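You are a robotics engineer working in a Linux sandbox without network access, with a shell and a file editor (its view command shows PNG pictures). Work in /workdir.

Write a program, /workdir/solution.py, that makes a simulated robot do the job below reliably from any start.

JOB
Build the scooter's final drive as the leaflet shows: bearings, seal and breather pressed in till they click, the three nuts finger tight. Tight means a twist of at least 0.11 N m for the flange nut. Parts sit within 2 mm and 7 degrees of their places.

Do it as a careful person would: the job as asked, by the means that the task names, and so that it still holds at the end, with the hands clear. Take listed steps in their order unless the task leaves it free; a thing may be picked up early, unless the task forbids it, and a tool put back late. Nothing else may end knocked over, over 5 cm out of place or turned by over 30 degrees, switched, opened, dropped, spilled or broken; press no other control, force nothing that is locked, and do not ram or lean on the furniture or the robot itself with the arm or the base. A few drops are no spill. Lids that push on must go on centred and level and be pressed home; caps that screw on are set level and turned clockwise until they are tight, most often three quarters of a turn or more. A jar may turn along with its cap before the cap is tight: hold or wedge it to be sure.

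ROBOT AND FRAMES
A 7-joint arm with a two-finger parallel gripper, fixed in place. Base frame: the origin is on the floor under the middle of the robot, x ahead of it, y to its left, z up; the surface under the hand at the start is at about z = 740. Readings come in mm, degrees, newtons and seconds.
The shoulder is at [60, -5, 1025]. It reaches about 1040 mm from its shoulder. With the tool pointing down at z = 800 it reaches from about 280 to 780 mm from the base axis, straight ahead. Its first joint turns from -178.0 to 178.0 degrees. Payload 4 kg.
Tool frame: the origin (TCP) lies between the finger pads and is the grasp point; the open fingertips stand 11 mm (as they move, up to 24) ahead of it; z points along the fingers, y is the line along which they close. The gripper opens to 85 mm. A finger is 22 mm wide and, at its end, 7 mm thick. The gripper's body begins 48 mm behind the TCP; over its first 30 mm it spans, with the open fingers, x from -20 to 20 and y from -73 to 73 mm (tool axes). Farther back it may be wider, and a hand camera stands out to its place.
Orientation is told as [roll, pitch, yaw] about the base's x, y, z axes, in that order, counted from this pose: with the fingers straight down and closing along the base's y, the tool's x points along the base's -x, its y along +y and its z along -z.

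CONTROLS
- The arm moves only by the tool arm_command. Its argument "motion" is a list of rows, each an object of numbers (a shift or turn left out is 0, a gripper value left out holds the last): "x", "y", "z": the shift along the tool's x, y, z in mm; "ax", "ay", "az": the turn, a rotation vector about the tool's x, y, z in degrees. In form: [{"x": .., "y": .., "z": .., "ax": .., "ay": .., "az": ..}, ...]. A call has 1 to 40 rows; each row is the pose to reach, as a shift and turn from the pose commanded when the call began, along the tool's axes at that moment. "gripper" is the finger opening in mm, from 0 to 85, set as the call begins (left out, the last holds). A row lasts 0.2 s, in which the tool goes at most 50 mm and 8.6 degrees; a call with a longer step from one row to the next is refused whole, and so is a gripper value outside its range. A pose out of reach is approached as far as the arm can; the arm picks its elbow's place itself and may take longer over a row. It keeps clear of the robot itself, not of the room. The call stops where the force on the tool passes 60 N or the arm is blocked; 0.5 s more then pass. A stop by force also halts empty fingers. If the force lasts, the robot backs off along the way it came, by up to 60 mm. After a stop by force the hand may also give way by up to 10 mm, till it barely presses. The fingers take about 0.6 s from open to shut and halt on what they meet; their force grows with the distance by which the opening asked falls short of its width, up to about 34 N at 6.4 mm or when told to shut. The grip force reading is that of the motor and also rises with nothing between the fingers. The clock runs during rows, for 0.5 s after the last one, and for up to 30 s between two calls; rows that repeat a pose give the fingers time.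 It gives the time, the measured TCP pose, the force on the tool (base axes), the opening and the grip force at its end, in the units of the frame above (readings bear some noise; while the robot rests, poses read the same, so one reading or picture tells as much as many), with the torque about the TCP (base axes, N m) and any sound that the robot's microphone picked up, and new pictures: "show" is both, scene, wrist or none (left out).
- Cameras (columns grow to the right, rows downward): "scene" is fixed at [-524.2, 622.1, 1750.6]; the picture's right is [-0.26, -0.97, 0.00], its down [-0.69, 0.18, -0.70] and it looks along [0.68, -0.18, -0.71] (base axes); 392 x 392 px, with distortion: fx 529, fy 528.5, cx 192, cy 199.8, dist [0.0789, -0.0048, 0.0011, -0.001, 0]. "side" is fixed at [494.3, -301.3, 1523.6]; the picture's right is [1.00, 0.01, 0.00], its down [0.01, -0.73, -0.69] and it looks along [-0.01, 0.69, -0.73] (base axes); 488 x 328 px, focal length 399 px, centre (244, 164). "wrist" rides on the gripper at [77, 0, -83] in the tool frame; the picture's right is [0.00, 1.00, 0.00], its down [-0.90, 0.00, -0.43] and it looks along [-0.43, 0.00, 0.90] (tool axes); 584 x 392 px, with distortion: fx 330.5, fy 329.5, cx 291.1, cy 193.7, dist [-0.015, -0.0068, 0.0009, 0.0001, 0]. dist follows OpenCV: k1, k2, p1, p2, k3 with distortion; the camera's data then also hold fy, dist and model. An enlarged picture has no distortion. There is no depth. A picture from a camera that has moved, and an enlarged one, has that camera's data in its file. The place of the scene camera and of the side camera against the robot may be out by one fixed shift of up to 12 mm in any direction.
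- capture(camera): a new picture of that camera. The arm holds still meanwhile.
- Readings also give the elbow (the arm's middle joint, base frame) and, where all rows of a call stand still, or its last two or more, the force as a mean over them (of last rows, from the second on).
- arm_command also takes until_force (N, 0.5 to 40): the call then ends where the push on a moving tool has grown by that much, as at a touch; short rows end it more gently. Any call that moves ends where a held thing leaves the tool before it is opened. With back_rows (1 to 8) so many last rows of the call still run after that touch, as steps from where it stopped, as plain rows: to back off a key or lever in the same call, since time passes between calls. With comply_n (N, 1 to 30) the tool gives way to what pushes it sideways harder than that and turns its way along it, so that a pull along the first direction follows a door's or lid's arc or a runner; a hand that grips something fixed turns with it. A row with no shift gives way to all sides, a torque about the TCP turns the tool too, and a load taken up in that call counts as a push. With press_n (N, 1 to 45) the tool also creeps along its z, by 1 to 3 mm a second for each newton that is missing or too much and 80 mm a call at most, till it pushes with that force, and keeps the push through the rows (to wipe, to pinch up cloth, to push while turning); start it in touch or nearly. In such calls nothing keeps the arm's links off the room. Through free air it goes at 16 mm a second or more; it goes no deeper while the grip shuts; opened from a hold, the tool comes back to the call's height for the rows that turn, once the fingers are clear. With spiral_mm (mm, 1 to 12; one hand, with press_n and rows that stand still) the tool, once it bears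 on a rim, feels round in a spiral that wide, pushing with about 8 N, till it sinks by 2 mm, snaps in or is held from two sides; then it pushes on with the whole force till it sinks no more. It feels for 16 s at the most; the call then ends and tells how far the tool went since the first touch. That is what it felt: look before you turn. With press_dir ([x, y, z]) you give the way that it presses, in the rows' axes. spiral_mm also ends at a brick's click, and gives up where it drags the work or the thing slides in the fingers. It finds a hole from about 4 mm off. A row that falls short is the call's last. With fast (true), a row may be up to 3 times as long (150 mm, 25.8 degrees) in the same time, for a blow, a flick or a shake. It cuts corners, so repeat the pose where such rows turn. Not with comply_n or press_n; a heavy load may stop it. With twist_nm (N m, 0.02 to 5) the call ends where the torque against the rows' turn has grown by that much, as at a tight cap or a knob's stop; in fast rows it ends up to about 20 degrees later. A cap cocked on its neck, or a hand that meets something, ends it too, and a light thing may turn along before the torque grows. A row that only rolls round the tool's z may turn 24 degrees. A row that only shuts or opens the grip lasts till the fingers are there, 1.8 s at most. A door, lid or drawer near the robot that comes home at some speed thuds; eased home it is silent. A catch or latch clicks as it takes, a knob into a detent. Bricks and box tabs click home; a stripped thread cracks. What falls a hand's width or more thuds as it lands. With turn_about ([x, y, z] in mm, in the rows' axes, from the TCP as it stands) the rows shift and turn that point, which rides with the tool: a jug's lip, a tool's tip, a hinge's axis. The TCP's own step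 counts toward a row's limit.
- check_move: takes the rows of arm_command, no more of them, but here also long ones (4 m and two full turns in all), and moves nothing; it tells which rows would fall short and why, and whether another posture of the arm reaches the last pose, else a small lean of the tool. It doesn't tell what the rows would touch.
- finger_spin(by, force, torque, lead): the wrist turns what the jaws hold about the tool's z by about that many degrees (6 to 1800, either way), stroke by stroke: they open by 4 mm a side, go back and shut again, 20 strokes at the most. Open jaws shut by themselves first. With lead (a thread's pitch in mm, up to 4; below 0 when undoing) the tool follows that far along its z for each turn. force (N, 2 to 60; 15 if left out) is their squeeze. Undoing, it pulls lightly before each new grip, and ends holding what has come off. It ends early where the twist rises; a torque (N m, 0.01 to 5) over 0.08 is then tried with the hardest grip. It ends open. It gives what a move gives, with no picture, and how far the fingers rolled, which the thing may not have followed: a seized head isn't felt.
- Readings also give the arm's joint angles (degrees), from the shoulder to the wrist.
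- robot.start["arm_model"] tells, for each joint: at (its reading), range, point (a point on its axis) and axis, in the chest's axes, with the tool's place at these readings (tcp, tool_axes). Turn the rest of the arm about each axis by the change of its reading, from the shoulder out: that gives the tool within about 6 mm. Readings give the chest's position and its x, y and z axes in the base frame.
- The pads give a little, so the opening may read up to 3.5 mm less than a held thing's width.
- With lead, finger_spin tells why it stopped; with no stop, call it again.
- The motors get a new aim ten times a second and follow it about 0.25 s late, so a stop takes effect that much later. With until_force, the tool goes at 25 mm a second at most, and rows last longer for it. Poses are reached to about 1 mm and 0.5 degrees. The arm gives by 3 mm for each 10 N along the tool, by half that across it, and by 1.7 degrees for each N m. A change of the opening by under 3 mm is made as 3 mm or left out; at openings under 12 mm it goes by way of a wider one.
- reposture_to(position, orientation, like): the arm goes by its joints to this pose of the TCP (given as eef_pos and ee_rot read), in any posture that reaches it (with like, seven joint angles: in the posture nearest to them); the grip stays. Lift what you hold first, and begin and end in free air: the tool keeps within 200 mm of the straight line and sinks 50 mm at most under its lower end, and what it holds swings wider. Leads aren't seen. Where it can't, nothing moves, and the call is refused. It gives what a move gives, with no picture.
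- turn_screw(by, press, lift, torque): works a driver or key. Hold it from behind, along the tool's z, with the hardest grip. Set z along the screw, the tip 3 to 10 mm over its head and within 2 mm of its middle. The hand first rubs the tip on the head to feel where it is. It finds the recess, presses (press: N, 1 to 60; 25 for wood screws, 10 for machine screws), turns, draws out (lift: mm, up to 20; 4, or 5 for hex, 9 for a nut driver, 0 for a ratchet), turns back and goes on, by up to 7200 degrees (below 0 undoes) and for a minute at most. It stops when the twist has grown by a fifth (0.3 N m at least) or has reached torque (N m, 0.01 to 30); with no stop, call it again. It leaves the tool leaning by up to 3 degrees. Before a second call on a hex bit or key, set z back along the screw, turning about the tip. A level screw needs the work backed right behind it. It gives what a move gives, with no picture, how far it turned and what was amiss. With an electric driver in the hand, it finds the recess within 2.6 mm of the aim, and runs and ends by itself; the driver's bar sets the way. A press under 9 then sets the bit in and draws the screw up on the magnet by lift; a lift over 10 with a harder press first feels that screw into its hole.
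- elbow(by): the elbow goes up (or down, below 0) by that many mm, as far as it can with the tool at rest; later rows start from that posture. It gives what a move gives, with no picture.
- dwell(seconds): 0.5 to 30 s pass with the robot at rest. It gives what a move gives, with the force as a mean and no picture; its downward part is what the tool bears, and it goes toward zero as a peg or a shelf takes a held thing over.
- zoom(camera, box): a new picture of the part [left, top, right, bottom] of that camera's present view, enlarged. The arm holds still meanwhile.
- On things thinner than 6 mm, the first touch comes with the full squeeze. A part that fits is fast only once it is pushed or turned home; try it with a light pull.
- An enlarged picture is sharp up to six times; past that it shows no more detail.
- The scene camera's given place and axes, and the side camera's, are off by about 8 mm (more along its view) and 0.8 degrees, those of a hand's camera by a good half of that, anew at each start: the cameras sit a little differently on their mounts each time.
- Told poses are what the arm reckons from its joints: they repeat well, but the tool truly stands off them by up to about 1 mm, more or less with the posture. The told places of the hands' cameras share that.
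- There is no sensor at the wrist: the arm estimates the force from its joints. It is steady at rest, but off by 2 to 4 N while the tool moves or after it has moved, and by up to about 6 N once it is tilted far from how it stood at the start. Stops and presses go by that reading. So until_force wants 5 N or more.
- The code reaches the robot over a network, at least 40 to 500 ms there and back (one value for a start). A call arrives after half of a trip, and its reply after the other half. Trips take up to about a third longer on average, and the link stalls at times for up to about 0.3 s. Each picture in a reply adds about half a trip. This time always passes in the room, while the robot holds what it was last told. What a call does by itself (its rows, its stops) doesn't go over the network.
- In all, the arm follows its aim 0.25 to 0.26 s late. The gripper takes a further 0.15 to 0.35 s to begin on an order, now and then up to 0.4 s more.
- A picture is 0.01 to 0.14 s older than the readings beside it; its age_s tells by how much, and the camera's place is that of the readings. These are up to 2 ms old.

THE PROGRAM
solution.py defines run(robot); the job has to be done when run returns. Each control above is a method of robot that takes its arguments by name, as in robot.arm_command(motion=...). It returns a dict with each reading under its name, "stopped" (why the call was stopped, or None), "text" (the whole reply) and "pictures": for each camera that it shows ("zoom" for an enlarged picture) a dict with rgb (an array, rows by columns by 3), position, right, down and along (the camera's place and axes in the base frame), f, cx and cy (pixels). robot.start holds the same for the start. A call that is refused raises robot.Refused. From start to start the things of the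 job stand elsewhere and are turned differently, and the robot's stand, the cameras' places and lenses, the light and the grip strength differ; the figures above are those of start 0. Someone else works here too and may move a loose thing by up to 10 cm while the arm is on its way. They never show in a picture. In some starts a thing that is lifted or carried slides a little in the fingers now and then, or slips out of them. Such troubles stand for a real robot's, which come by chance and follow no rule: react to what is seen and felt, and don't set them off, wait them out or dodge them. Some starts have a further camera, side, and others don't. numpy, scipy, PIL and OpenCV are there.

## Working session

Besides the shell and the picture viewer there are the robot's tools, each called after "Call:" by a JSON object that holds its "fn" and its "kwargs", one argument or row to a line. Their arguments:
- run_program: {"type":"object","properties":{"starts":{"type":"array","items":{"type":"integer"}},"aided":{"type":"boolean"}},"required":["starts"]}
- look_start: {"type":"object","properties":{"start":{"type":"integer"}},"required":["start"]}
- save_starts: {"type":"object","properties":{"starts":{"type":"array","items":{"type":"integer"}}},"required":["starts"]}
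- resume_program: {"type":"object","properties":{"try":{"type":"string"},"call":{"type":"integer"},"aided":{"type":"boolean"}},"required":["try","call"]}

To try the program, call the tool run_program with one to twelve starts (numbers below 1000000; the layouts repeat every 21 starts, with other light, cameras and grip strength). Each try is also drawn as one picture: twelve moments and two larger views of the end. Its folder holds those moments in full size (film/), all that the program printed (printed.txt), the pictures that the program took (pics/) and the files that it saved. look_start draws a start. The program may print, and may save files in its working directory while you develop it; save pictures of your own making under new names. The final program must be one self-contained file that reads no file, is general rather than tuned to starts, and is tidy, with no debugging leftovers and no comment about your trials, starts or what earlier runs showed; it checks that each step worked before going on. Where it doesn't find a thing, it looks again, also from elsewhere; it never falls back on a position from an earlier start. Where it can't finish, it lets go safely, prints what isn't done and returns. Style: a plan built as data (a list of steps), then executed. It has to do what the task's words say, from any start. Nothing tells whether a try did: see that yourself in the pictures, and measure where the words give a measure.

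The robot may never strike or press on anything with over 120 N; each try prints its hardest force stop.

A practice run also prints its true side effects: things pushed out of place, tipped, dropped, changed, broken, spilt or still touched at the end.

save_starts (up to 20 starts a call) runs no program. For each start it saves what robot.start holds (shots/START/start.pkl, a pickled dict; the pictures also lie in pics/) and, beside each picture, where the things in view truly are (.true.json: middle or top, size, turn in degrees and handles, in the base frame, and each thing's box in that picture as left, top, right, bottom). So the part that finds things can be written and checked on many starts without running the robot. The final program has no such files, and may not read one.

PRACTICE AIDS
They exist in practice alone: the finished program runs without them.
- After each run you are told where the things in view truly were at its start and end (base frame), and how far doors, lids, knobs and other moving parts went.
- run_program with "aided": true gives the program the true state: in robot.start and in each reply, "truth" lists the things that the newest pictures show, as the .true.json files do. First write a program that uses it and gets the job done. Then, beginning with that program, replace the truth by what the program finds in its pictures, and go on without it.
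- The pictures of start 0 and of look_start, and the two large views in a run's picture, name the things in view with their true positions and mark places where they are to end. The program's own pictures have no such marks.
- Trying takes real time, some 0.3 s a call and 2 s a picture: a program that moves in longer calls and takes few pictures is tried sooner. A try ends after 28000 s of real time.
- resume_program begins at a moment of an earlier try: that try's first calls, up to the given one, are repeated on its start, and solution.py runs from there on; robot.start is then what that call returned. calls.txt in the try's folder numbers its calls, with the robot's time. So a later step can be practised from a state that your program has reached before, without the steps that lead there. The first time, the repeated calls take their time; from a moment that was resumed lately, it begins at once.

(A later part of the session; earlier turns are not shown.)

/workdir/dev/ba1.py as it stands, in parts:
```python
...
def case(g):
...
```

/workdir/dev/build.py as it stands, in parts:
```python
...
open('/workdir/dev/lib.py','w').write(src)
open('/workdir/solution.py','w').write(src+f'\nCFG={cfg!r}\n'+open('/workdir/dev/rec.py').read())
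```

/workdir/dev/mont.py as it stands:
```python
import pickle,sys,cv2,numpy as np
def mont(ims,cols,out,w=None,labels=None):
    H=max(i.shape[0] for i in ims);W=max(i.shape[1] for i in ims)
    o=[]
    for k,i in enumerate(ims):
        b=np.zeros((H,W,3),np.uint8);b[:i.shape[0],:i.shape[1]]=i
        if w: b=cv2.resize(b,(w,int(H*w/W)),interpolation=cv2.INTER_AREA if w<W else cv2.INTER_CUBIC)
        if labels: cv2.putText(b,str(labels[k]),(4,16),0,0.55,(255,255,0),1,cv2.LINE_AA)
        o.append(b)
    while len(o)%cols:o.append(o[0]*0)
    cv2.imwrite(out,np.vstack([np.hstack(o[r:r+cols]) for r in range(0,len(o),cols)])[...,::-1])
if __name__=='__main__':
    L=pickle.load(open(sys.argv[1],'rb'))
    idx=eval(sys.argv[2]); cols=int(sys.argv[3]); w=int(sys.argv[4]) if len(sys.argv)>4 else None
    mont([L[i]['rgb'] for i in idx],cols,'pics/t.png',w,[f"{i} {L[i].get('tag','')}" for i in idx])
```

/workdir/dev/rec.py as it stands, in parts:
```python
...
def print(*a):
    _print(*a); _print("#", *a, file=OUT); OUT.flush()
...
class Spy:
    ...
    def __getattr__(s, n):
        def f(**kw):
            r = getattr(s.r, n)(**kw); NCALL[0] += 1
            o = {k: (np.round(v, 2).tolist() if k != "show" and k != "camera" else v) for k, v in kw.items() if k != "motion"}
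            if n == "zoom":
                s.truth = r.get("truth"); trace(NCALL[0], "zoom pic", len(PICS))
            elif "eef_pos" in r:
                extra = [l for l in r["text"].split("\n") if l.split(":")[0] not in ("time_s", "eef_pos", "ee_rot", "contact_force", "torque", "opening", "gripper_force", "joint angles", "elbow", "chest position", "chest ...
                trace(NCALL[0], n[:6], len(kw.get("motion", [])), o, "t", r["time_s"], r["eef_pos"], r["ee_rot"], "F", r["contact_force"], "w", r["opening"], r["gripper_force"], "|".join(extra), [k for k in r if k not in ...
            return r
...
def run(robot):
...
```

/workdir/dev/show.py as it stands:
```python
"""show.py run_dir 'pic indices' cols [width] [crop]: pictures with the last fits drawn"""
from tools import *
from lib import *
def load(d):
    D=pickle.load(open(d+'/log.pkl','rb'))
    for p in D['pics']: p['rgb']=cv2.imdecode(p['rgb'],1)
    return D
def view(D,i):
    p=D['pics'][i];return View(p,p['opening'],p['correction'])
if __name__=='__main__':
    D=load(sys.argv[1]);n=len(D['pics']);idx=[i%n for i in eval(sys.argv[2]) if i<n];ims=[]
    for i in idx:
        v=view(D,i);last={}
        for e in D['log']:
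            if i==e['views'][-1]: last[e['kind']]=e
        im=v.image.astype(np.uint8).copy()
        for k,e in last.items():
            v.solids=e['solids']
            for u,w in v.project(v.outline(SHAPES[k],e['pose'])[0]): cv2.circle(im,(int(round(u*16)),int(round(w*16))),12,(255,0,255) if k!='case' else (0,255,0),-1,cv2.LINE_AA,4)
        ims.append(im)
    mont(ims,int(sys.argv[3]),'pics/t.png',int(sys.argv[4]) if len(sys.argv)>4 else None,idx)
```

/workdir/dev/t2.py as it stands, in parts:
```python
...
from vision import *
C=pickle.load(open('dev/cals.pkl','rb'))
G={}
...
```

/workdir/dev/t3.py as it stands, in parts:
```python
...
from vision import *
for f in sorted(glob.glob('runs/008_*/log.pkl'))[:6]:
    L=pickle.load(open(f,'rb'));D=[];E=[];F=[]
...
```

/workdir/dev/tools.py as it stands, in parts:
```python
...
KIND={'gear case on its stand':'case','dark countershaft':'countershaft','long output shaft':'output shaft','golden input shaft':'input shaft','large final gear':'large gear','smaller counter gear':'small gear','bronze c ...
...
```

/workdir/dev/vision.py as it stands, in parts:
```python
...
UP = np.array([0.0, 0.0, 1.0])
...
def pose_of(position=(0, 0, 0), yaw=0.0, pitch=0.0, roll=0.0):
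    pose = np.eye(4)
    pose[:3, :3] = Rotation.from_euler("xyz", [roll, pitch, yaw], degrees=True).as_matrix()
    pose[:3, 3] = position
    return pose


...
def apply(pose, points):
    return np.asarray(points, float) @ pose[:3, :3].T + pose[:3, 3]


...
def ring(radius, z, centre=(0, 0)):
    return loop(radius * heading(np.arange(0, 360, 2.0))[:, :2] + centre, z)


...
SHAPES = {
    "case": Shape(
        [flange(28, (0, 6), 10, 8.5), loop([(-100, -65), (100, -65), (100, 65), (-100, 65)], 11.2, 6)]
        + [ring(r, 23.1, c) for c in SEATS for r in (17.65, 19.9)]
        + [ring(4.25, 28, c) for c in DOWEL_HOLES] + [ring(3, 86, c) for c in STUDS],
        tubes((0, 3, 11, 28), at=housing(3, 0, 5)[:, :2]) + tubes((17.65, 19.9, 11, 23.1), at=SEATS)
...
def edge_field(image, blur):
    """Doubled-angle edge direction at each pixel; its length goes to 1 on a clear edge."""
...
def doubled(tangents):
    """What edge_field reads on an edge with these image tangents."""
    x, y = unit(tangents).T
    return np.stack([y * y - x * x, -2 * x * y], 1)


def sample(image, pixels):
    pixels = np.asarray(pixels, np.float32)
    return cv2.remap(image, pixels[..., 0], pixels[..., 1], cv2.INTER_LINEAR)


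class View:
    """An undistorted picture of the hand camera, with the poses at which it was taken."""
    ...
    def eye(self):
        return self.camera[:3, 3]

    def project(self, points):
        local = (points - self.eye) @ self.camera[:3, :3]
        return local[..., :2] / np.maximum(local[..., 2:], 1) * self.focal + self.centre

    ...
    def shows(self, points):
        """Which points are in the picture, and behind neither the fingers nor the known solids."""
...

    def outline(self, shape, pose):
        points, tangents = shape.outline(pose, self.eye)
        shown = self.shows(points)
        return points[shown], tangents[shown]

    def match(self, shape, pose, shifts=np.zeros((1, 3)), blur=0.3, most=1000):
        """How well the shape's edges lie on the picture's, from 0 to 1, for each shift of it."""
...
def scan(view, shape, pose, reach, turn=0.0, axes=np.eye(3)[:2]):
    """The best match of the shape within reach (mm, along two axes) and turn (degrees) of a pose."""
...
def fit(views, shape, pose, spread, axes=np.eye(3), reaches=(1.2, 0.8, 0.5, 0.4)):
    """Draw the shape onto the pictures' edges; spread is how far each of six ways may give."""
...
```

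```bash
cd /workdir; sed -n '/=== step 0/,$p' runs/009_start0/trace.txt | cut -c1-250 | head -75; python3 dev/show.py runs/009_start0 "range(6,22)" 4 440
```

```text
=== step 0 wide-end bearing from call 14
15 arm_co 20 {} t 38.0 [713.6, 198.8, 880.1] [-0.1, 3.6, -133.2] F [-0.7, -1.3, 1.3] w 85.3 0.0 joints allow a turn about the tool's z of: [220.0, -160.0] ["joints allow a turn about the tool's z of"]
16 arm_co 5 {} t 39.6 [736.3, 205.2, 872.3] [-0.2, 4.6, -163.1] F [-0.7, 0.1, 0.7] w 85.3 0.1 joints allow a turn about the tool's z of: [190.0, -180.0] ["joints allow a turn about the tool's z of"]
17 zoom pic 6
   fit bearing [6] [752.21 248.95 744.71] d [ 0.21 -0.05 -0.12] yaw -45.2 tilt 0.0 q 0.97
18 arm_co 7 {'gripper': 45.0} t 42.1 [751.1, 248.8, 792.2] [0.1, 8.9, -165.3] F [-1.0, -1.7, 0.2] w 45.2 0.0 joints allow a turn about the tool's z of: [190.0, -190.0] ["joints allow a turn about the tool's z of"]
19 zoom pic 7
   fit bearing [6, 7] [752.12 248.97 744.39] d [-0.09  0.02 -0.33] yaw -46.4 tilt 0.0 q 0.02
   fit bearing [7] [752.28 249.02 744.39] d [ 0.16  0.06 -0.  ] yaw -46.4 tilt 0.0 q 0.01
20 arm_co 3 {'until_force': 8} t 44.0 [752.2, 249.2, 777.1] [0.3, 9.1, -165.9] F [-2.3, -0.9, 5.6] w 45.2 0.5 joints allow a turn about the tool's z of: [190.0, -190.0] ["joints allow a turn about the tool's z of"]
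21 arm_co 4 {'gripper': 0.0} t 46.2 [753.1, 251.0, 779.9] [-0.3, 9.5, -166.2] F [-1.2, 0.1, 6.6] w 0.0 24.2 mean force: [-1.32, -0.46, 6.59]|joints allow a turn about the tool's z of: [190.0, -190.0] ['mean force', "joints allow a turn about the tool
22 arm_co 4 {} t 47.3 [751.6, 248.6, 788.0] [0.0, 9.1, -166.2] F [0.5, -1.2, -0.1] w 0.0 17.2 joints allow a turn about the tool's z of: [180.0, -190.0]|stopped in row 3: the held thing left the tool; the commanded pose is now the measured one ["join
23 zoom pic 8
   fit bearing [8] [749.73 243.95 752.8 ] d [-0.01  0.04 -0.  ] yaw -46.6 tilt 0.5 q 0.34
24 arm_co 14 {} t 51.3 [528.0, 430.7, 879.8] [-0.1, 9.5, -131.6] F [-0.6, -2.0, 1.0] w 0.0 17.7 joints allow a turn about the tool's z of: [210.0, -200.0] ["joints allow a turn about the tool's z of"]
25 zoom pic 9
   fit bearing [9] [528.62 426.59 844.32] d [ 0.09  0.42 -0.  ] yaw -12.0 tilt 0.3 q 0.06
   fit case [9] [498.16 455.2  740.84] d [-0.05 -0.19  0.  ] yaw -42.4 tilt 0.0 q 0.86
26 arm_co 5 {} t 53.4 [528.3, 431.4, 804.5] [-0.6, 9.2, -131.2] F [-1.0, -0.7, 0.2] w 0.0 18.1 joints allow a turn about the tool's z of: [220.0, -200.0] ["joints allow a turn about the tool's z of"]
27 zoom pic 10
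   fit bearing [10] [530.46 429.   769.04] d [ 0.17 -0.12  0.  ] yaw -11.5 tilt 0.4 q 0.40
   fit case [10] [498.32 455.1  740.84] d [ 0.16 -0.11  0.  ] yaw -42.4 tilt 0.0 q 0.86
28 arm_co 3 {'until_force': 10} t 55.2 [527.2, 429.0, 790.7] [-0.2, 9.4, -131.6] F [-0.8, -0.5, 0.8] w 0.0 17.7 joints allow a turn about the tool's z of: [220.0, -200.0] ["joints allow a turn about the tool's z of"]
# wide-end bearing room 10.2 short -1.7 [-0.8, -0.5, 0.8] None
29 arm_co 4 {'gripper': 41.0} t 57.2 [527.2, 429.0, 790.7] [-0.2, 9.5, -131.6] F [-0.7, -0.6, 1.0] w 40.8 0.0 mean force: [-0.75, -0.62, 1.0]|joints allow a turn about the tool's z of: [220.0, -200.0] ['mean force', "joints allow a turn about the too
30 arm_co 3 {} t 58.5 [527.0, 428.8, 809.8] [-0.2, 9.5, -131.6] F [0.1, -0.3, 1.0] w 40.8 0.0 joints allow a turn about the tool's z of: [220.0, -200.0] ["joints allow a turn about the tool's z of"]
31 zoom pic 11
   fit bearing [11] [528.56 427.51 757.83] d [-0.04  0.05  0.15] yaw -12.0 tilt 0.1 q 0.45
#   sits [40.9 -0.  17. ] tilt 0.1 match [0.45]
32 arm_co 3 {'gripper': 18.0} t 60.0 [529.1, 427.0, 805.7] [-0.3, 0.4, -131.7] F [-0.4, -1.4, 1.0] w 17.7 0.1 joints allow a turn about the tool's z of: [210.0, -190.0] ["joints allow a turn about the tool's z of"]
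33 arm_co 2 {'until_force': 8} t 61.5 [529.5, 427.0, 789.6] [0.0, 0.0, -131.7] F [-0.8, -0.3, 0.9] w 17.7 0.0 joints allow a turn about the tool's z of: [210.0, -190.0] ["joints allow a turn about the tool's z of"]
34 arm_co 8 {'press_n': 32.0, 'press_dir': [-0.0, -0.0, 1.0]} t 63.9 [530.3, 426.3, 782.3] [0.2, 0.2, -131.7] F [-2.5, -1.2, 2.3] w 17.7 0.1 mean force: [-7.63, -7.35, 21.56]|joints allow a turn about the tool's z of: [210.0, -200.0]|stops so far: 1,
35 arm_co 4 {} t 65.3 [530.9, 426.1, 804.2] [0.2, 0.4, -131.8] F [-0.7, -1.5, 0.7] w 17.7 0.0 joints allow a turn about the tool's z of: [210.0, -190.0]|stops so far: 1, the hardest at 60 N ["joints allow a turn about the tool's z of", 'stops so far'
36 zoom pic 12
   fit bearing [12] [529.4  426.78 753.96] d [ 0.05 -0.01  0.13] yaw -12.1 tilt 0.1 q 0.35
#   sits [42.   0.  13.1] tilt 0.1 match [0.35]
37 arm_co 2 {} t 66.6 [530.8, 426.0, 803.9] [0.2, 0.3, -131.8] F [-0.6, -1.5, 0.7] w 17.7 0.0 mean force: [-0.61, -1.59, 0.72]|joints allow a turn about the tool's z of: [210.0, -190.0]|stops so far: 1, the hardest at 60 N ['mean force', "joints allo
=== step 1 middle bearing from call 37
38 arm_co 9 {} t 69.2 [675.5, 256.0, 874.4] [0.1, 0.2, -157.3] F [1.3, -0.2, 0.3] w 17.7 0.0 joints allow a turn about the tool's z of: [190.0, -190.0]|stops so far: 1, the hardest at 60 N ["joints allow a turn about the tool's z of", 'stops so far']
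39 zoom pic 13
   fit bearing [13] [681.47 300.05 744.73] d [-0.03  0.05 -0.11] yaw 167.5 tilt 0.0 q 0.97
40 arm_co 6 {'gripper': 45.0} t 71.4 [682.0, 300.2, 790.9] [-0.3, -0.1, -147.5] F [-1.0, -0.8, -0.4] w 44.9 0.0 joints allow a turn about the tool's z of: [190.0, -180.0]|stops so far: 1, the hardest at 60 N ["joints allow a turn about the tool's z o
41 zoom pic 14
   fit bearing [13, 14] [681.33 300.2  744.96] d [-0.15  0.15  0.24] yaw 167.9 tilt 0.0 q 0.96
   fit bearing [14] [681.18 300.24 744.96] d [-0.14  0.04 -0.  ] yaw 168.2 tilt 0.0 q 0.97
42 arm_co 3 {'until_force': 8} t 73.2 [681.4, 300.8, 772.4] [0.1, -0.3, -146.7] F [-1.2, -1.0, 1.7] w 44.9 0.2 joints allow a turn about the tool's z of: [200.0, -180.0]|stops so far: 1, the hardest at 60 N ["joints allow a turn about the tool's z of
43 arm_co 4 {'gripper': 0.0} t 75.1 [681.5, 300.7, 772.7] [0.1, -0.3, -146.7] F [-0.9, -0.8, 1.7] w 34.7 33.3 mean force: [-0.96, -0.97, 1.74]|joints allow a turn about the tool's z of: [200.0, -180.0]|stops so far: 1, the hardest at 60 N ['mean forc
44 arm_co 4 {} t 76.5 [681.7, 301.0, 788.6] [0.1, -0.3, -146.7] F [-0.4, -0.5, -0.5] w 34.7 33.8 joints allow a turn about the tool's z of: [200.0, -180.0]|stops so far: 1, the hardest at 60 N ["joints allow a turn about the tool's z of", 'stops so f
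45 zoom pic 15
   fit bearing [15] [681.18 300.2  761.23] d [-0.05 -0.17 -0.04] yaw 168.4 tilt 0.3 q 0.92
46 arm_co 19 {} t 81.4 [495.9, 455.7, 878.4] [-0.2, -0.2, 167.3] F [-0.7, -0.7, -0.6] w 34.7 33.4 joints allow a turn about the tool's z of: [140.0, -260.0]|stops so far: 1, the hardest at 60 N ["joints allow a turn about the tool's z of", 'stops so 
47 zoom pic 16
   fit bearing [16] [495.94 455.37 850.76] d [ 0.07  0.08 -0.02] yaw 122.3 tilt 0.4 q 0.88
   fit case [16] [498.5  454.67 740.84] d [0.19 0.07 0.  ] yaw -42.4 tilt 0.0 q 0.85
48 arm_co 6 {} t 83.7 [497.1, 456.1, 796.1] [-0.2, -0.2, 167.2] F [-1.2, -1.5, 1.0] w 34.7 33.7 joints allow a turn about the tool's z of: [140.0, -260.0]|stops so far: 1, the hardest at 60 N ["joints allow a turn about the tool's z of", 'stops so fa
49 zoom pic 17
   fit bearing [17] [496.77 456.32 768.49] d [-0.03  0.01 -0.01] yaw 122.2 tilt 0.4 q 0.89
   fit case [17] [498.19 454.99 740.84] d [ 0.18 -0.18  0.  ] yaw -42.4 tilt 0.0 q 0.88
50 arm_co 3 {'until_force': 10} t 85.6 [497.9, 456.6, 787.0] [0.1, -0.2, 167.7] F [-2.2, -3.2, 6.7] w 34.7 33.8 joints allow a turn about the tool's z of: [140.0, -260.0]|stops so far: 1, the hardest at 60 N ["joints allow a turn about the tool's z o
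# middle bearing room 3.9 short 2.5 [-2.2, -3.2, 6.7] None
51 arm_co 4 {'gripper': 41.0} t 87.8 [497.7, 456.5, 787.1] [0.1, -0.2, 167.7] F [-0.5, -1.3, 1.0] w 41.1 0.1 mean force: [-0.57, -1.33, 0.99]|joints allow a turn about the tool's z of: [140.0, -260.0]|stops so far: 1, the hardest at 60 N ['mean force
52 arm_co 3 {} t 89.0 [497.6, 456.5, 801.6] [0.1, -0.2, 167.7] F [-1.2, -1.6, -0.6] w 41.1 0.1 joints allow a turn about the tool's z of: [140.0, -260.0]|stops so far: 1, the hardest at 60 N ["joints allow a turn about the tool's z of", 'stops so far
53 zoom pic 18
   fit bearing [18] [496.69 456.21 758.9 ] d [-0.02 -0.13  0.07] yaw 122.2 tilt 0.1 q 0.94
#   sits [-1.9 -0.1 18.1] tilt 0.1 match [0.94]
54 arm_co 2 {'gripper': 18.0} t 90.4 [497.5, 456.2, 805.9] [0.1, -0.2, 167.7] F [-0.9, -1.5, 0.0] w 18.4 0.1 joints allow a turn about the tool's z of: [140.0, -260.0]|stops so far: 1, the hardest at 60 N ["joints allow a turn about the tool's z of",
55 arm_co 2 {'until_force': 8} t 91.9 [497.5, 456.6, 793.3] [0.0, -0.2, 167.7] F [-0.7, -1.8, 5.6] w 18.4 0.1 joints allow a turn about the tool's z of: [140.0, -260.0]|stops so far: 1, the hardest at 60 N ["joints allow a turn about the tool's z of"
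56 arm_co 8 {'press_n': 32.0, 'press_dir': [0.0, -0.0, 1.0]} t 94.1 [497.5, 457.2, 792.1] [0.2, 0.0, 167.7] F [-8.4, -9.2, 32.7] w 18.4 6.2 mean force: [-7.07, -7.91, 26.97]|joints allow a turn about the tool's z of: [140.0, -260.0]|heard: snap|stops
57 arm_co 4 {} t 95.6 [497.3, 456.8, 792.4] [0.3, -0.1, 167.7] F [0.6, -0.5, 1.4] w 16.3 0.8 joints allow a turn about the tool's z of: [140.0, -260.0]|stops so far: 1, the hardest at 60 N ["joints allow a turn about the tool's z of", 'stops so far']
58 zoom pic 19
   fit bearing [19] [496.7  456.29 757.91] d [-0.02 -0.05 -0.43] yaw 122.4 tilt 0.1 q 0.84
#   sits [-2.  -0.  17.1] tilt 0.1 match [0.84]
59 arm_co 2 {} t 97.0 [497.3, 456.7, 792.4] [0.4, -0.1, 167.7] F [0.6, -0.8, 1.1] w 16.3 0.1 mean force: [0.44, -0.89, 1.03]|joints allow a turn about the tool's z of: [140.0, -260.0]|stops so far: 1, the hardest at 60 N ['mean force', "joints allow 
=== step 2 narrow-end bearing from call 59
60 arm_co 10 {} t 99.7 [649.9, 301.9, 873.9] [-0.1, -0.1, -152.9] F [-0.5, -0.8, 0.2] w 16.3 0.0 joints allow a turn about the tool's z of: [190.0, -190.0]|stops so far: 1, the hardest at 60 N ["joints allow a turn about the tool's z of", 'stops so f
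```

View /workdir/pics/t.png

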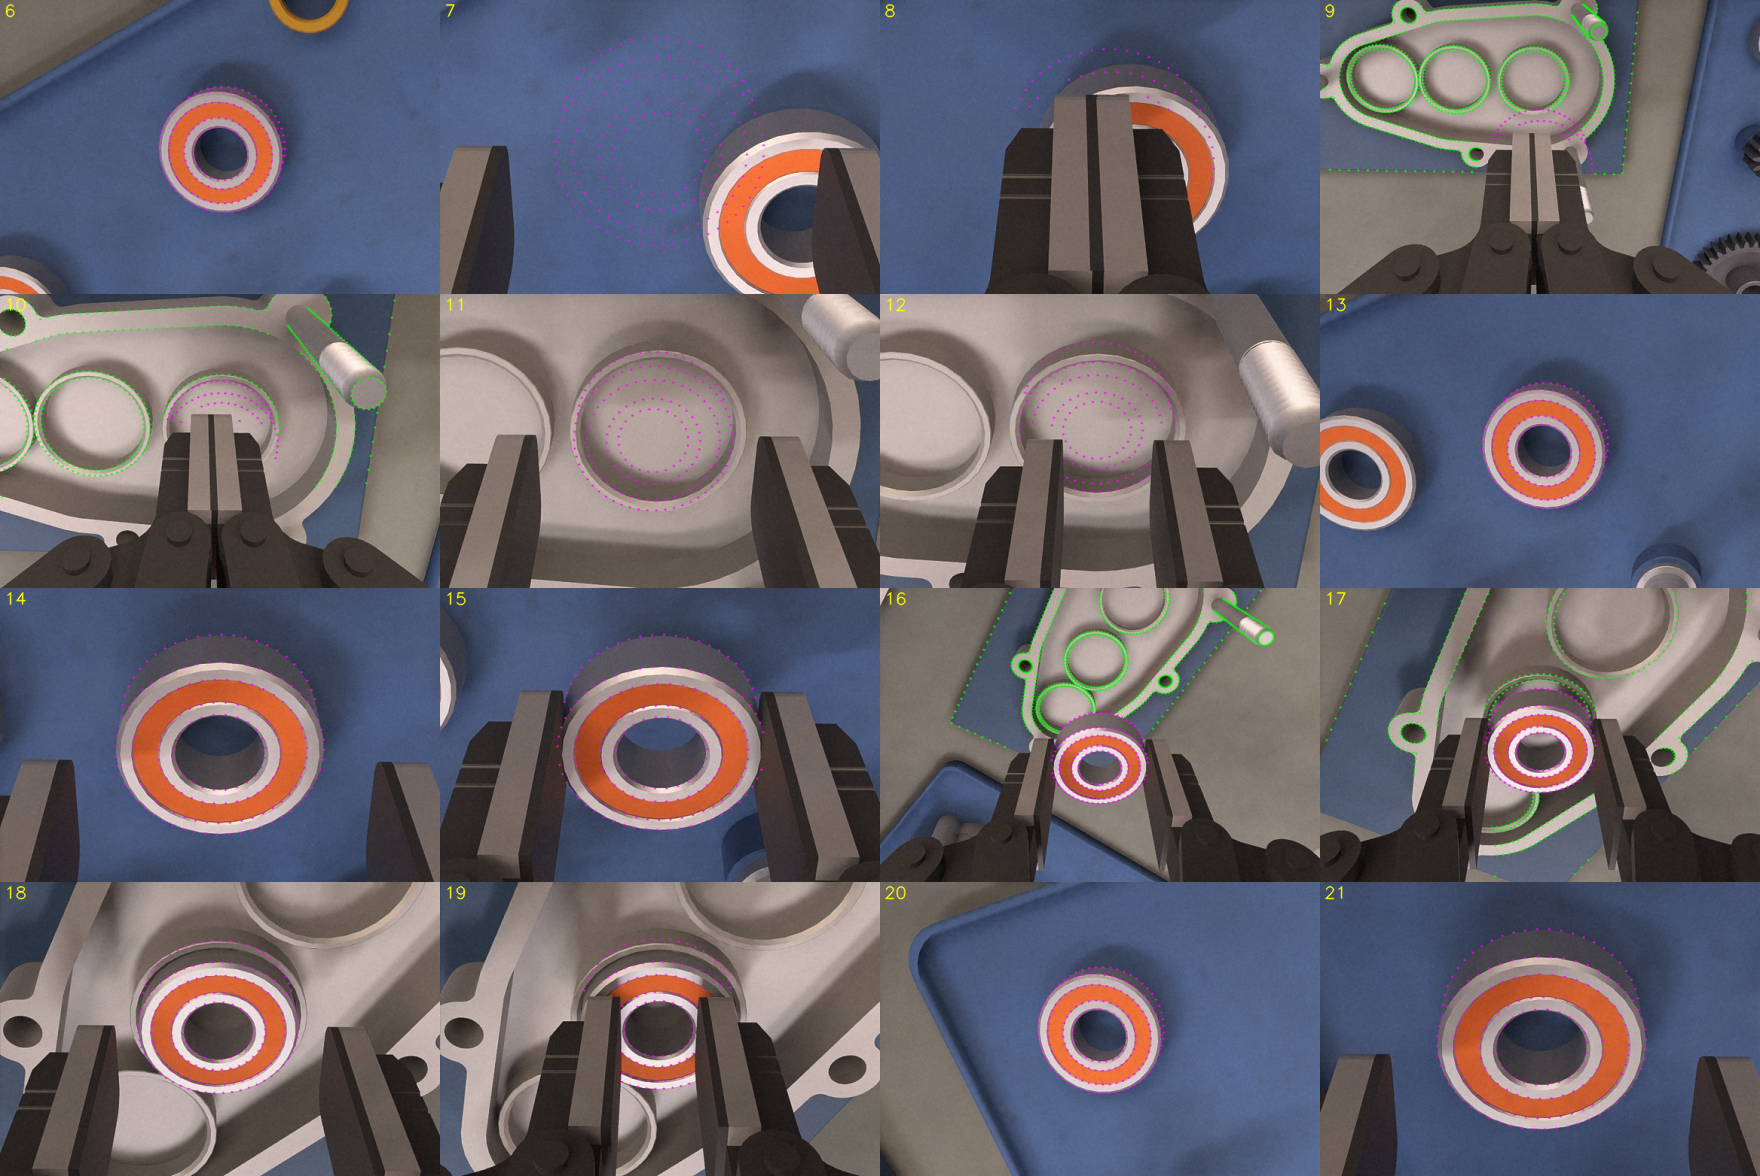

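```bash
cd /workdir; python3 - <<'E'
s=open('dev/rec.py').read()
s=s.replace('''"chest position", "chest axes")]''','''"chest position", "chest axes", "mean force", "stops so far", "joints allow a turn about the tool's z of")]''')
s=s.replace(''', "|".join(extra), [k for k in r if k not in s.start] or "")''',''', "|".join(extra).replace("the force on the tool changed by as much as was asked; the commanded pose now lies on the row's line, as far along as the tool got", "FORCE"))''')
s=s.replace('''if k != "motion"}''','''if k not in ("motion", "press_dir")}''').replace("n[:6]","n[:3]")
open('dev/rec.py','w').write(s)
E
grep -E "^(34|56) " runs/009_start0/trace.txt | cut -c150-900; sed -n '/=== step 2/,$p' runs/009_start0/trace.txt | sed -E "s/joints allow a turn about the tool's z of: \[[^]]*\]//; s/\|stops so far.*60 N//; s/\[['\"].*//; s/mean force: \[[^]]*\]//" | cut -c1-200 | tail -22; python3 dev/show.py runs/009_start0 "range(22,28)" 3 584
```

```text
ce: [-7.63, -7.35, 21.56]|joints allow a turn about the tool's z of: [210.0, -200.0]|stops so far: 1, the hardest at 60 N|stopped in row 8: the force on the tool passed its limit at 60 N (the readings are from after the stop); the commanded pose is now the measured one ['mean force', "joints allow a turn about the tool's z of", 'stops so far', 'stopped in row 8']
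e: [-7.07, -7.91, 26.97]|joints allow a turn about the tool's z of: [140.0, -260.0]|heard: snap|stops so far: 1, the hardest at 60 N ['mean force', "joints allow a turn about the tool's z of", 'heard', 'stops so far']
   fit bearing [23] [467.12 483.72 850.08] d [ 0.06 -0.13 -0.03] yaw -27.5 tilt 0.5 q 0.83
   fit case [23] [498.15 454.77 740.84] d [-0.04 -0.22  0.  ] yaw -42.4 tilt 0.0 q 0.86
70 arm_co 5 {} t 112.5 [469.1, 480.9, 809.9] [-0.7, 0.0, -132.2] F [-1.3, -7.3, 12.9] w 34.7 33.8  
71 zoom pic 24
   fit bearing [24] [469.13 481.45 782.37] d [ 0.07 -0.13 -0.03] yaw -27.0 tilt 0.9 q 0.84
   fit case [24] [498.06 454.78 740.84] d [-0.09  0.01 -0.  ] yaw -42.4 tilt 0.0 q 0.83
72 arm_co 3 {'until_force': 10} t 114.4 [469.6, 480.7, 809.4] [-1.1, 0.3, -132.3] F [1.2, -2.8, 2.0] w 34.7 33.7 |stopped in row 2: the force on the tool changed by as much as was asked; the commanded
# narrow-end bearing room 0.0 short 24.9 [1.2, -2.8, 2.0] stopped in row 2: the force on the tool changed by as much as was asked; the commanded pose now lies on the row's line, as far along as the to
73 arm_co 4 {'gripper': 41.0} t 116.2 [472.3, 479.4, 809.0] [-1.1, 0.3, -132.3] F [3.2, -4.6, 0.6] w 40.8 0.1 | 
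74 arm_co 3 {} t 117.4 [471.0, 479.4, 826.1] [-0.8, 0.2, -132.4] F [2.6, -3.3, -2.3] w 40.8 0.1  
75 zoom pic 25
   fit bearing [25] [467.74 482.44 774.95] d [-0.03  0.02 -0.76] yaw -27.4 tilt 0.1 q 0.20
#   sits [-41.   -0.   34.1] tilt 0.1 match [0.2]
76 arm_co 2 {'gripper': 18.0} t 119.2 [465.2, 487.6, 810.7] [-0.6, 0.2, -132.0] F [0.5, -0.8, 5.9] w 17.7 0.1  
77 arm_co 2 {'until_force': 8} t 120.5 [465.5, 487.6, 810.6] [-0.6, 0.2, -132.1] F [-0.7, -1.9, 1.0] w 17.7 0.1 |stopped in row 1: the force on the tool changed by as much as was asked; the commanded 
78 arm_co 8 {'press_n': 32.0, 'press_dir': [-0.0, 0.01, 1.0]} t 122.8 [467.0, 488.0, 809.7] [-1.7, 1.1, -131.6] F [-6.8, -12.1, 32.1] w 17.7 0.7 | 
79 arm_co 4 {} t 124.2 [466.6, 487.3, 810.3] [-0.4, 0.0, -132.2] F [1.5, -1.8, 2.3] w 17.7 0.0  
80 zoom pic 26
   fit bearing [26] [467.13 483.02 759.17] d [ 0.09 -0.07  0.34] yaw -27.5 tilt 0.1 q 0.94
#   sits [-41.9   0.   18.3] tilt 0.1 match [0.94]
81 arm_co 4 {} t 125.9 [464.9, 487.6, 879.5] [-0.2, -0.1, -132.1] F [-0.8, 0.1, 0.4] w 17.7 0.0  
82 zoom pic 27
```

View /workdir/pics/t.png

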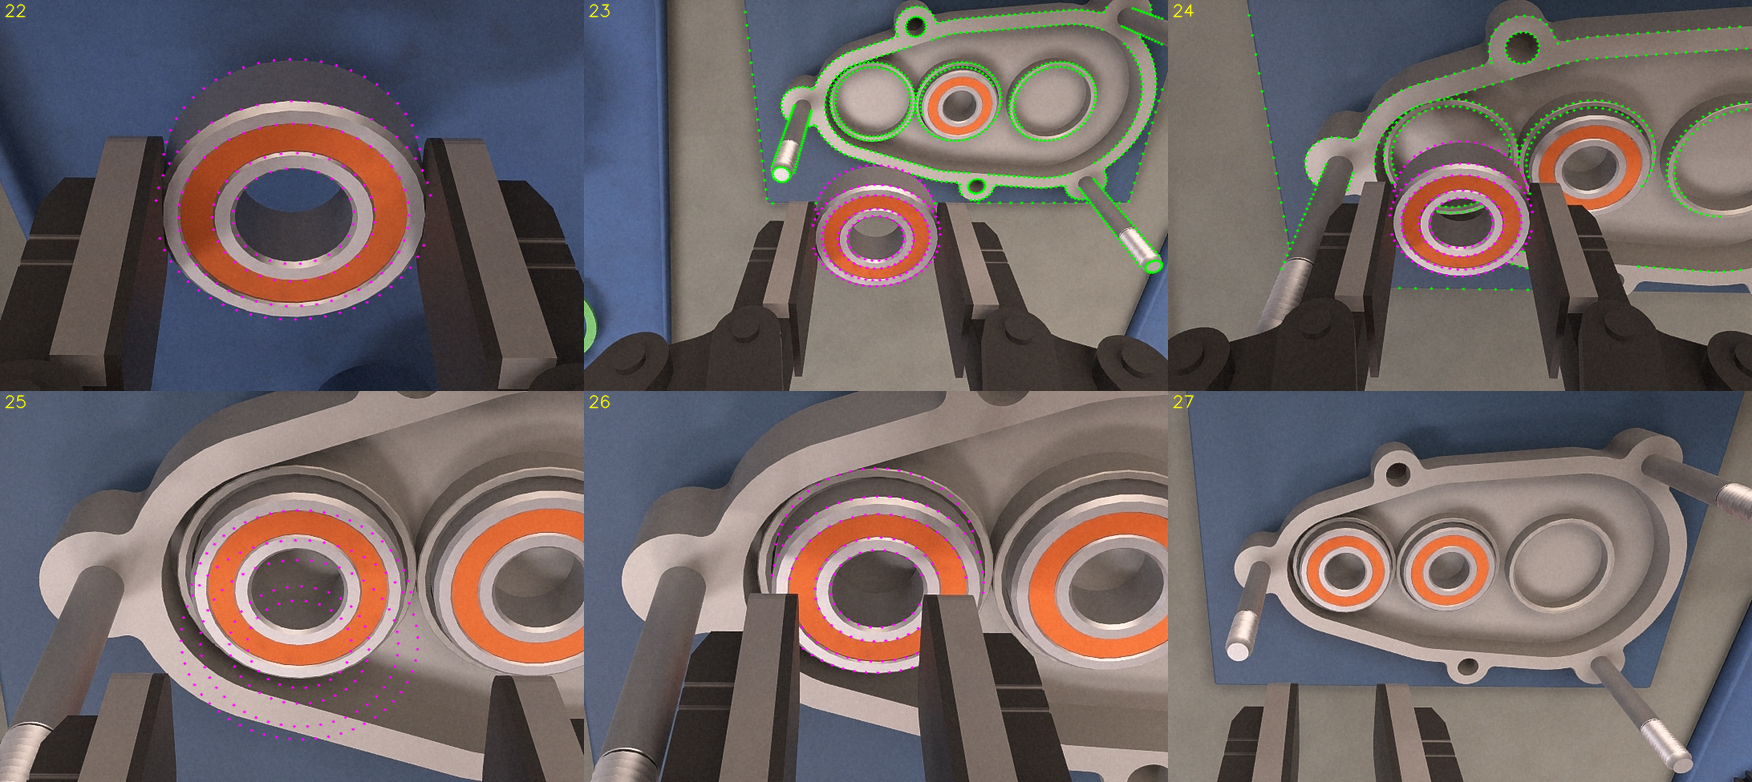

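```bash
cd /workdir; cat >> dev/vision.py <<'E'


def peaks(view, shape, floor, count):
    """The poses, anywhere in the picture, at which the shape's top edges fit best."""
    pitch = 2.0 if shape.radius > 50 else 1.0
    origin, size = view.ground(floor, pitch)
    points, tangents = shape.outline(np.eye(4), 1e5 * UP)
    levels = np.round(points[:, 2] / 4)
    layers = [levels == level for level in np.unique(levels) if level or shape.height < 3]
    total = sum(layer.sum() for layer in layers)
    fields = [view.plan(floor + round(points[layer, 2].mean()), origin, size, pitch) for layer in layers]
    half = int(norm(points[:, :2], axis=1).max() / pitch) + 2
    turns = int(np.ceil(np.radians(shape.period) * half / 2.2)) or 1
    best, best_yaw = np.zeros(size[::-1], np.float32), np.zeros(size[::-1])
    for yaw in np.arange(turns) * shape.period / turns:
        turn, score = pose_of(yaw=yaw), 0
        for layer, field in zip(layers, fields):
            kernel = np.zeros((2 * half + 1, 2 * half + 1, 2), np.float32)
            columns, rows = np.round(apply(turn, points[layer])[:, :2] / pitch + half).astype(int).T
            np.add.at(kernel, (rows, columns), doubled(apply(turn, tangents[layer])[:, :2]) / total)
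            score = score + sum(cv2.filter2D(field[k], -1, kernel[..., k], borderType=cv2.BORDER_CONSTANT)
                                for k in (0, 1))
        best_yaw[score > best] = yaw
        best = np.maximum(best, score)
    found = []
    for _ in range(count):
        _, score, _, (column, row) = cv2.minMaxLoc(best)
        if score < 0.2:
            break
        found.append(pose_of((*(origin + pitch * np.array([column, row])), floor), best_yaw[row, column]))
        cv2.circle(best, (column, row), 8, 0, -1)
    return found
E
python3 - <<'E'
s=open('/workdir/dev/vision.py').read()
s=s.replace('''    def outline(self, shape, pose):
        points, tangents = shape.outline(pose, self.eye)
''','''    def ground(self, z, pitch):
        """Corner and size, in cells of that pitch, of the patch of a level plane that is in view."""
        corners = np.array([(0, 0), (0, 1), (1, 0), (1, 1)]) * self.image.shape[1::-1]
        rays = np.column_stack([(corners - self.centre) / self.focal, np.ones(4)]) @ self.camera[:3, :3].T
        spots = self.eye[:2] + np.clip(rays[:, :2] / -rays[:, 2:] * (self.eye[2] - z), -330, 330)
        return spots.min(0), tuple(int(n) for n in np.ptp(spots, axis=0) / pitch + 1)

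    def plan(self, z, origin, size, pitch):
        """The two channels of the edge field as seen from straight above the plane at height z."""
        if (z, pitch, *origin) not in self.fields:
            lens = np.array([[self.focal, 0, self.centre[0]], [0, self.focal, self.centre[1]], [0, 0, 1]])
            cells = np.column_stack([pitch * np.eye(3)[:, :2], np.array([*origin, z]) - self.eye])
            free = np.full(self.image.shape[:2], 255, np.uint8)
            for box in self.fingers:
                corners = np.stack(np.meshgrid(*box.T), -1).reshape(-1, 3)
                cv2.fillConvexPoly(free, cv2.convexHull(self.project(apply(self.hand, corners)).astype(np.int32)), 0)
            blur = 0.35 * pitch * self.focal / (self.eye[2] - z)
            image, free = (cv2.warpPerspective(layer, lens @ self.camera[:3, :3].T @ cells, size,
                                               flags=cv2.INTER_LINEAR | cv2.WARP_INVERSE_MAP)
                           for layer in (cv2.GaussianBlur(self.image, (0, 0), blur), free))
            field = edge_field(image, 0.7) * (cv2.erode(free, np.ones((5, 5))) > 250)[..., None]
            self.fields[(z, pitch, *origin)] = cv2.split(field)
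        return self.fields[(z, pitch, *origin)]

    def colour(self, points):
        """The median colour at those of the points that are in view, or None."""
        points = points[self.shows(points)]
        return np.median(sample(self.smooth, self.project(points)[None])[0], 0) if len(points) > 3 else None

    def outline(self, shape, pose):
        points, tangents = shape.outline(pose, self.eye)
''')
open('/workdir/dev/vision.py','w').write(s)
E
cat > dev/t4.py <<'E'
from tools import *
from vision import *
import colorsys
C=pickle.load(open('dev/cals.pkl','rb'))
FL={'washer':11,'gasket':11,'case':0}
R=[]
for f in sorted(glob.glob('runs/008_*/log.pkl'))[int(sys.argv[1])::2]:
    L=pickle.load(open(f,'rb'));cor,case=C[f];fl=case[2,3]
    T={(t['name'],tuple(t['centre'])):t for p in L[:16] for t in p['truth']}
    V=[View(L[i],85,cor) for i in (0,1,8,9,10,11,12,13,14,15)]
    t0=time.time()
    for k,S in SHAPES.items():
        tt=[np.array(t['centre'][:2]) for t in T.values() if KIND[t['name']]==k]
        cands=[]
        for v in V:
            for pose in peaks(v,S,fl+FL.get(k,4.3),1 if S.radius>50 else 4):
                pose=fit([v],S,scan(v,S,pose,2,1),(2,2,0,0,0,3),reaches=(1.5,1))
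                q=v.match(S,pose)[0];col=v.colour(apply(pose,S.patch));sur=v.colour(apply(pose,ring(S.radius+6,0)[:,:3]))
                n=len(v.outline(S,pose)[0])/max(1,len(S.outline(pose,v.eye)[0]))
                ok=min([norm(t-pose[:2,3]) for t in tt]+[999])
                near=min(T.values(),key=lambda t:norm(t['centre'][:2]-pose[:2,3]))
                R.append(dict(f=f,k=k,q=q,col=col,sur=sur,n=n,err=ok,pose=pose,v=V.index(v),near=(KIND[near['name']],norm(near['centre'][:2]-pose[:2,3])),nt=len(tt)))
        for v in V: v.fields={}
    print(f,time.time()-t0,flush=True)
pickle.dump(R,open(f'dev/t4_{sys.argv[1]}.pkl','wb'))
E
export OMP_NUM_THREADS=1 OPENBLAS_NUM_THREADS=1; (python3 dev/t4.py 0 & python3 dev/t4.py 1; wait) | tail -3
cat > dev/t5.py <<'E'
from tools import *
import colorsys
R=pickle.load(open('dev/t4_0.pkl','rb'))+pickle.load(open('dev/t4_1.pkl','rb'))
def hsv(c): h,s,v=colorsys.rgb_to_hsv(*c);return (h*360+30)%360-30,s,v
for k in dict.fromkeys(r['k'] for r in R):
    G=[r for r in R if r['k']==k and r['col'] is not None and r['n']>.7]
    T=[r for r in G if r['err']<6];F=[r for r in G if r['err']>=6 and r['nt']]
    if not T: T=[r for r in G if r['q']>.75]
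    best={}
    for r in T: key=(r['f'],tuple(np.round(r['pose'][:2,3]/400)));best[key]=max(best.get(key,0),r['q'])
    H=np.array([hsv(r['col']) for r in T]);ratio=[r['col'][0]/r['sur'][0] for r in T if r['sur'] is not None]
    print(k,len(set(r['f'] for r in T)),'q',np.percentile([r['q'] for r in T],[0,10,50]),'hsv',H.min(0),H.max(0),'R ratio %.2f %.2f'%(min(ratio),max(ratio)))
    print('     false',[(round(r['q'],2),r['near'][0],int(r['near'][1])) for r in sorted(F,key=lambda r:-r['q'])[:5]])
E
python3 dev/t5.py
```

```text
Still running in the background as job /tmp/bash_jobs.1000/4da65b9c573f (pid 2348).
```

```bash
cat /tmp/bash_jobs.1000/4da65b9c573f/stdout /tmp/bash_jobs.1000/4da65b9c573f/stderr; ps aux | grep t4 | head -3; ls /workdir/dev/t4*
```

```text
root        35  0.0  0.0      0     0 ?        I    Dec23   0:00 [kworker/u8:1-ext4-rsv-conversion]
root       356  0.0  0.0      0     0 ?        I<   Dec23   0:00 [kworker/R-ext4-rsv-conversion]
root       366  0.0  0.0      0     0 ?        I<   Dec23   0:00 [kworker/R-ext4-rsv-conversion]
/workdir/dev/t4.py
```

```bash
kill -- -$(cat /tmp/bash_jobs.1000/4da65b9c573f/pid); cd /workdir; cat > dev/t6.py <<'E'
from tools import *
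from vision import *
import cProfile,pstats
C=pickle.load(open('dev/cals.pkl','rb'));f='runs/008_start2/log.pkl'
L=pickle.load(open(f,'rb'));cor,case=C[f];v=View(L[13],85,cor)
def go():
  for k,S in SHAPES.items():
    t0=time.time();P=peaks(v,S,745,1 if S.radius>50 else 4);t1=time.time()
    for pose in P: pose=fit([v],S,scan(v,S,pose,2,1),(2,2,0,0,0,3),reaches=(1.5,1))
    print(k,len(P),round(t1-t0,2),round(time.time()-t1,2))
cProfile.run('go()','/tmp/p');pstats.Stats('/tmp/p').sort_stats('tottime').print_stats(6)
E
python3 dev/t6.py | grep -v '^$' | cut -c1-140
```

```text
case 1 22.77 0.16
bearing 4 0.06 0.02
countershaft 4 0.39 0.03
output shaft 4 0.11 0.02
input shaft 2 0.26 0.02
large gear 3 0.24 0.04
small gear 4 0.19 0.04
collar 4 0.06 0.02
washer 4 0.06 0.01
dowel 4 0.06 0.01
gasket 1 0.81 0.05
cover 1 2.32 0.03
nut 4 0.16 0.02
seal 4 0.11 0.02
breather 4 0.08 0.02
Thu Dec 24 01:02:01 2026    /tmp/p
         288009 function calls in 28.168 seconds
   Ordered by: internal time
   List reduced from 218 to 6 due to restriction <6>
   ncalls  tottime  percall  cumtime  percall filename:lineno(function)
     7412   25.723    0.003   25.723    0.003 {filter2D}
    11005    0.529    0.000    0.529    0.000 {method 'reduce' of 'numpy.ufunc' objects}
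       15    0.348    0.023   27.657    1.844 /workdir/dev/vision.py:479(peaks)
     3817    0.219    0.000   26.001    0.007 {built-in method builtins.sum}
       82    0.115    0.001    0.115    0.001 {warpPerspective}
     8472    0.095    0.000    0.099    0.000 /workdir/dev/vision.py:28(apply)
```

```bash
cd /workdir; python3 - <<'E'
s=open('/workdir/dev/vision.py').read()
a=s.index("    pitch = 2.0 if shape.radius > 50");b=s.index("    best, best_yaw = ")
s=s[:a]+'''    pitch, least_share = (2.5, 0.2) if shape.radius > 50 else (1.0, 0.1)
    origin, size = view.ground(floor, pitch)
    points, tangents = shape.outline(np.eye(4), 1e5 * UP)
    levels = np.round(points[:, 2] / 4)
    layers = [levels == level for level in np.unique(levels)
              if (level or shape.height < 3) and (levels == level).mean() > least_share]
    total = np.sum(layers)
    fields = [view.plan(floor + round(points[layer, 2].mean()), origin, size, pitch) for layer in layers]
    half = int(norm(points[np.any(layers, 0), :2], axis=1).max() / pitch) + 2
    turns = int(np.ceil(np.radians(shape.period) * half / 2.5)) or 1
'''+s[b:]
open('/workdir/dev/vision.py','w').write(s)
E
python3 dev/t6.py | head -15 | tr '\n' ';'
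sed -i "s/^        for v in V:$/        for v in (V[1:2] if k=='case' else V):/" dev/t4.py
export OMP_NUM_THREADS=1 OPENBLAS_NUM_THREADS=1; (python3 dev/t4.py 0 & python3 dev/t4.py 1; wait) | tail -3
cat > dev/t5.py <<'E'
from tools import *
import colorsys
R=pickle.load(open('dev/t4_0.pkl','rb'))+pickle.load(open('dev/t4_1.pkl','rb'))
def hsv(c): h,s,v=colorsys.rgb_to_hsv(*c);return (h*360+30)%360-30,s,v
for k in dict.fromkeys(r['k'] for r in R):
    G=[r for r in R if r['k']==k and r['col'] is not None and r['n']>.7]
    T=[r for r in G if r['err']<6];F=[r for r in G if r['err']>=6 and r['nt']]
    if not T: T=[r for r in G if r['q']>.75]
    H=np.array([hsv(r['col']) for r in T]);ratio=[r['col'][0]/r['sur'][0] for r in T if r['sur'] is not None]
    print(k,len(set(r['f'] for r in T)),'q',np.percentile([r['q'] for r in T],[0,10,50]),'hsv',H.min(0),H.max(0),'R ratio %.2f %.2f'%(min(ratio),max(ratio)))
    print('     false',' '.join('%.2f %s %d,'%(r['q'],r['near'][0],r['near'][1]) for r in sorted(F,key=lambda r:-r['q'])[:6]))
E
python3 dev/t5.py
```

```text
case 1 0.92 0.16;bearing 4 0.06 0.02;countershaft 4 0.39 0.03;output shaft 4 0.12 0.02;input shaft 2 0.27 0.02;large gear 3 0.2 0.04;small gear 4 0.16 0.04;collar 4 0.06 0.02;washer 4 0.06 0.01;dowel 4 0.06 0.01;gasket 1 0.44 0.06;cover 1 0.44 0.03;nut 4 0.13 0.02;seal 4 0.11 0.02;breather 4 0.08 0.01;runs/008_start5/log.pkl 34.77300405502319
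runs/008_start8/log.pkl 34.77011227607727
runs/008_start7/log.pkl 35.59709572792053
case 12 q [0.78 0.81 0.84] hsv [-10.86   0.01 147.86] [222.34   0.12 222.48] R ratio 1.69 2.28
     false 
bearing 12 q [0.63 0.88 0.96] hsv [-14.56   0.18  98.9 ] [ 34.64   0.71 252.86] R ratio 1.49 3.93
     false 0.88 cover 40, 0.87 cover 41, 0.87 cover 54, 0.85 cover 25, 0.84 cover 40, 0.84 cover 25,
countershaft 12 q [0.37 0.39 0.52] hsv [-25.42   0.    93.16] [329.35   0.21 158.4 ] R ratio 1.39 2.03
     false 0.65 input shaft 2, 0.63 input shaft 1, 0.60 input shaft 1, 0.60 input shaft 1, 0.51 input shaft 2, 0.50 input shaft 4,
output shaft 12 q [0.67 0.68 0.74] hsv [  2.42   0.   160.74] [279.39   0.13 254.8 ] R ratio 2.09 4.05
     false 0.92 nut 112, 0.91 nut 112, 0.91 nut 110, 0.90 nut 110, 0.89 nut 109, 0.89 bearing 4,
input shaft 12 q [0.49 0.55 0.59] hsv [ 38.13   0.26 160.26] [ 58.37   0.78 254.57] R ratio 2.27 4.39
     false 0.58 countershaft 1, 0.50 countershaft 0, 0.46 countershaft 2, 0.45 countershaft 1, 0.45 countershaft 1, 0.44 countershaft 1,
large gear 12 q [0.67 0.68 0.73] hsv [218.97   0.01 101.01] [324.1    0.2  159.35] R ratio 1.15 1.71
     false 0.31 small gear 3, 0.31 cover 41, 0.31 small gear 4, 0.30 bearing 1, 0.30 bearing 5, 0.29 bearing 1,
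small gear 12 q [0.75 0.78 0.8 ] hsv [-22.37   0.02 185.06] [280.65   0.13 252.06] R ratio 1.65 2.76
     false 0.35 bearing 0, 0.35 bearing 2, 0.35 bearing 1, 0.34 cover 34, 0.34 cover 41, 0.34 bearing 5,
collar 12 q [0.87 0.91 0.94] hsv [ 35.37   0.24 104.32] [ 57.57   0.69 229.78] R ratio 1.49 2.83
     false 0.97 bearing 1, 0.97 bearing 1, 0.97 bearing 0, 0.97 bearing 0, 0.97 bearing 1, 0.97 bearing 0,
washer 12 q [0.97 0.98 0.99] hsv [  6.73   0.   124.16] [260.42   0.14 254.65] R ratio 1.87 3.35
     false 0.99 bearing 0, 0.99 bearing 1, 0.99 bearing 0, 0.99 bearing 1, 0.99 bearing 1, 0.99 bearing 0,
dowel 12 q [0.56 0.63 0.74] hsv [-20.5    0.01 152.21] [312.67   0.15 254.33] R ratio 1.87 3.44
     false 0.97 case 42, 0.97 nut 112, 0.97 nut 111, 0.97 case 43, 0.96 nut 54, 0.96 nut 54,
gasket 10 q [0.95 0.95 0.96] hsv [112.46   0.37 156.04] [132.73   0.43 253.89] R ratio 1.51 1.66
     false 0.63 case 3, 0.62 case 6, 0.59 case 1, 0.58 case 5, 0.58 case 3, 0.58 case 4,
cover 12 q [0.77 0.8  0.82] hsv [  7.36   0.   155.55] [256.48   0.12 246.45] R ratio 1.74 3.23
     false 0.52 case 1, 0.52 case 0, 0.52 case 3, 0.51 case 0, 0.50 case 1, 0.50 case 3,
nut 12 q [0.88 0.89 0.91] hsv [ 36.39   0.54 130.06] [ 44.48   0.68 224.74] R ratio 2.35 3.30
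     false 0.93 nut 56, 0.93 nut 110, 0.93 nut 55, 0.92 nut 110, 0.92 nut 109, 0.92 nut 53,
seal 12 q [0.75 0.79 0.94] hsv [-20.55   0.    53.54] [328.16   0.66 254.64] R ratio 0.81 4.42
     false 
breather 12 q [0.75 0.77 0.85] hsv [-0.18  0.02  1.56] [319.52   0.87 254.37] R ratio 0.01 3.39
     false 
```

```bash
cd /workdir; python3 - <<'E'
import sys;sys.path.insert(0,'dev')
from tools import *
ims=[];lab=[]
for f in sorted(glob.glob('runs/008_*/log.pkl')):
    L=pickle.load(open(f,'rb'));ims.append(L[2]['rgb'][:300]);lab.append(f[9:16])
mont(ims,3,'pics/t.png',None,lab)
E
```

```text
(no output)
```

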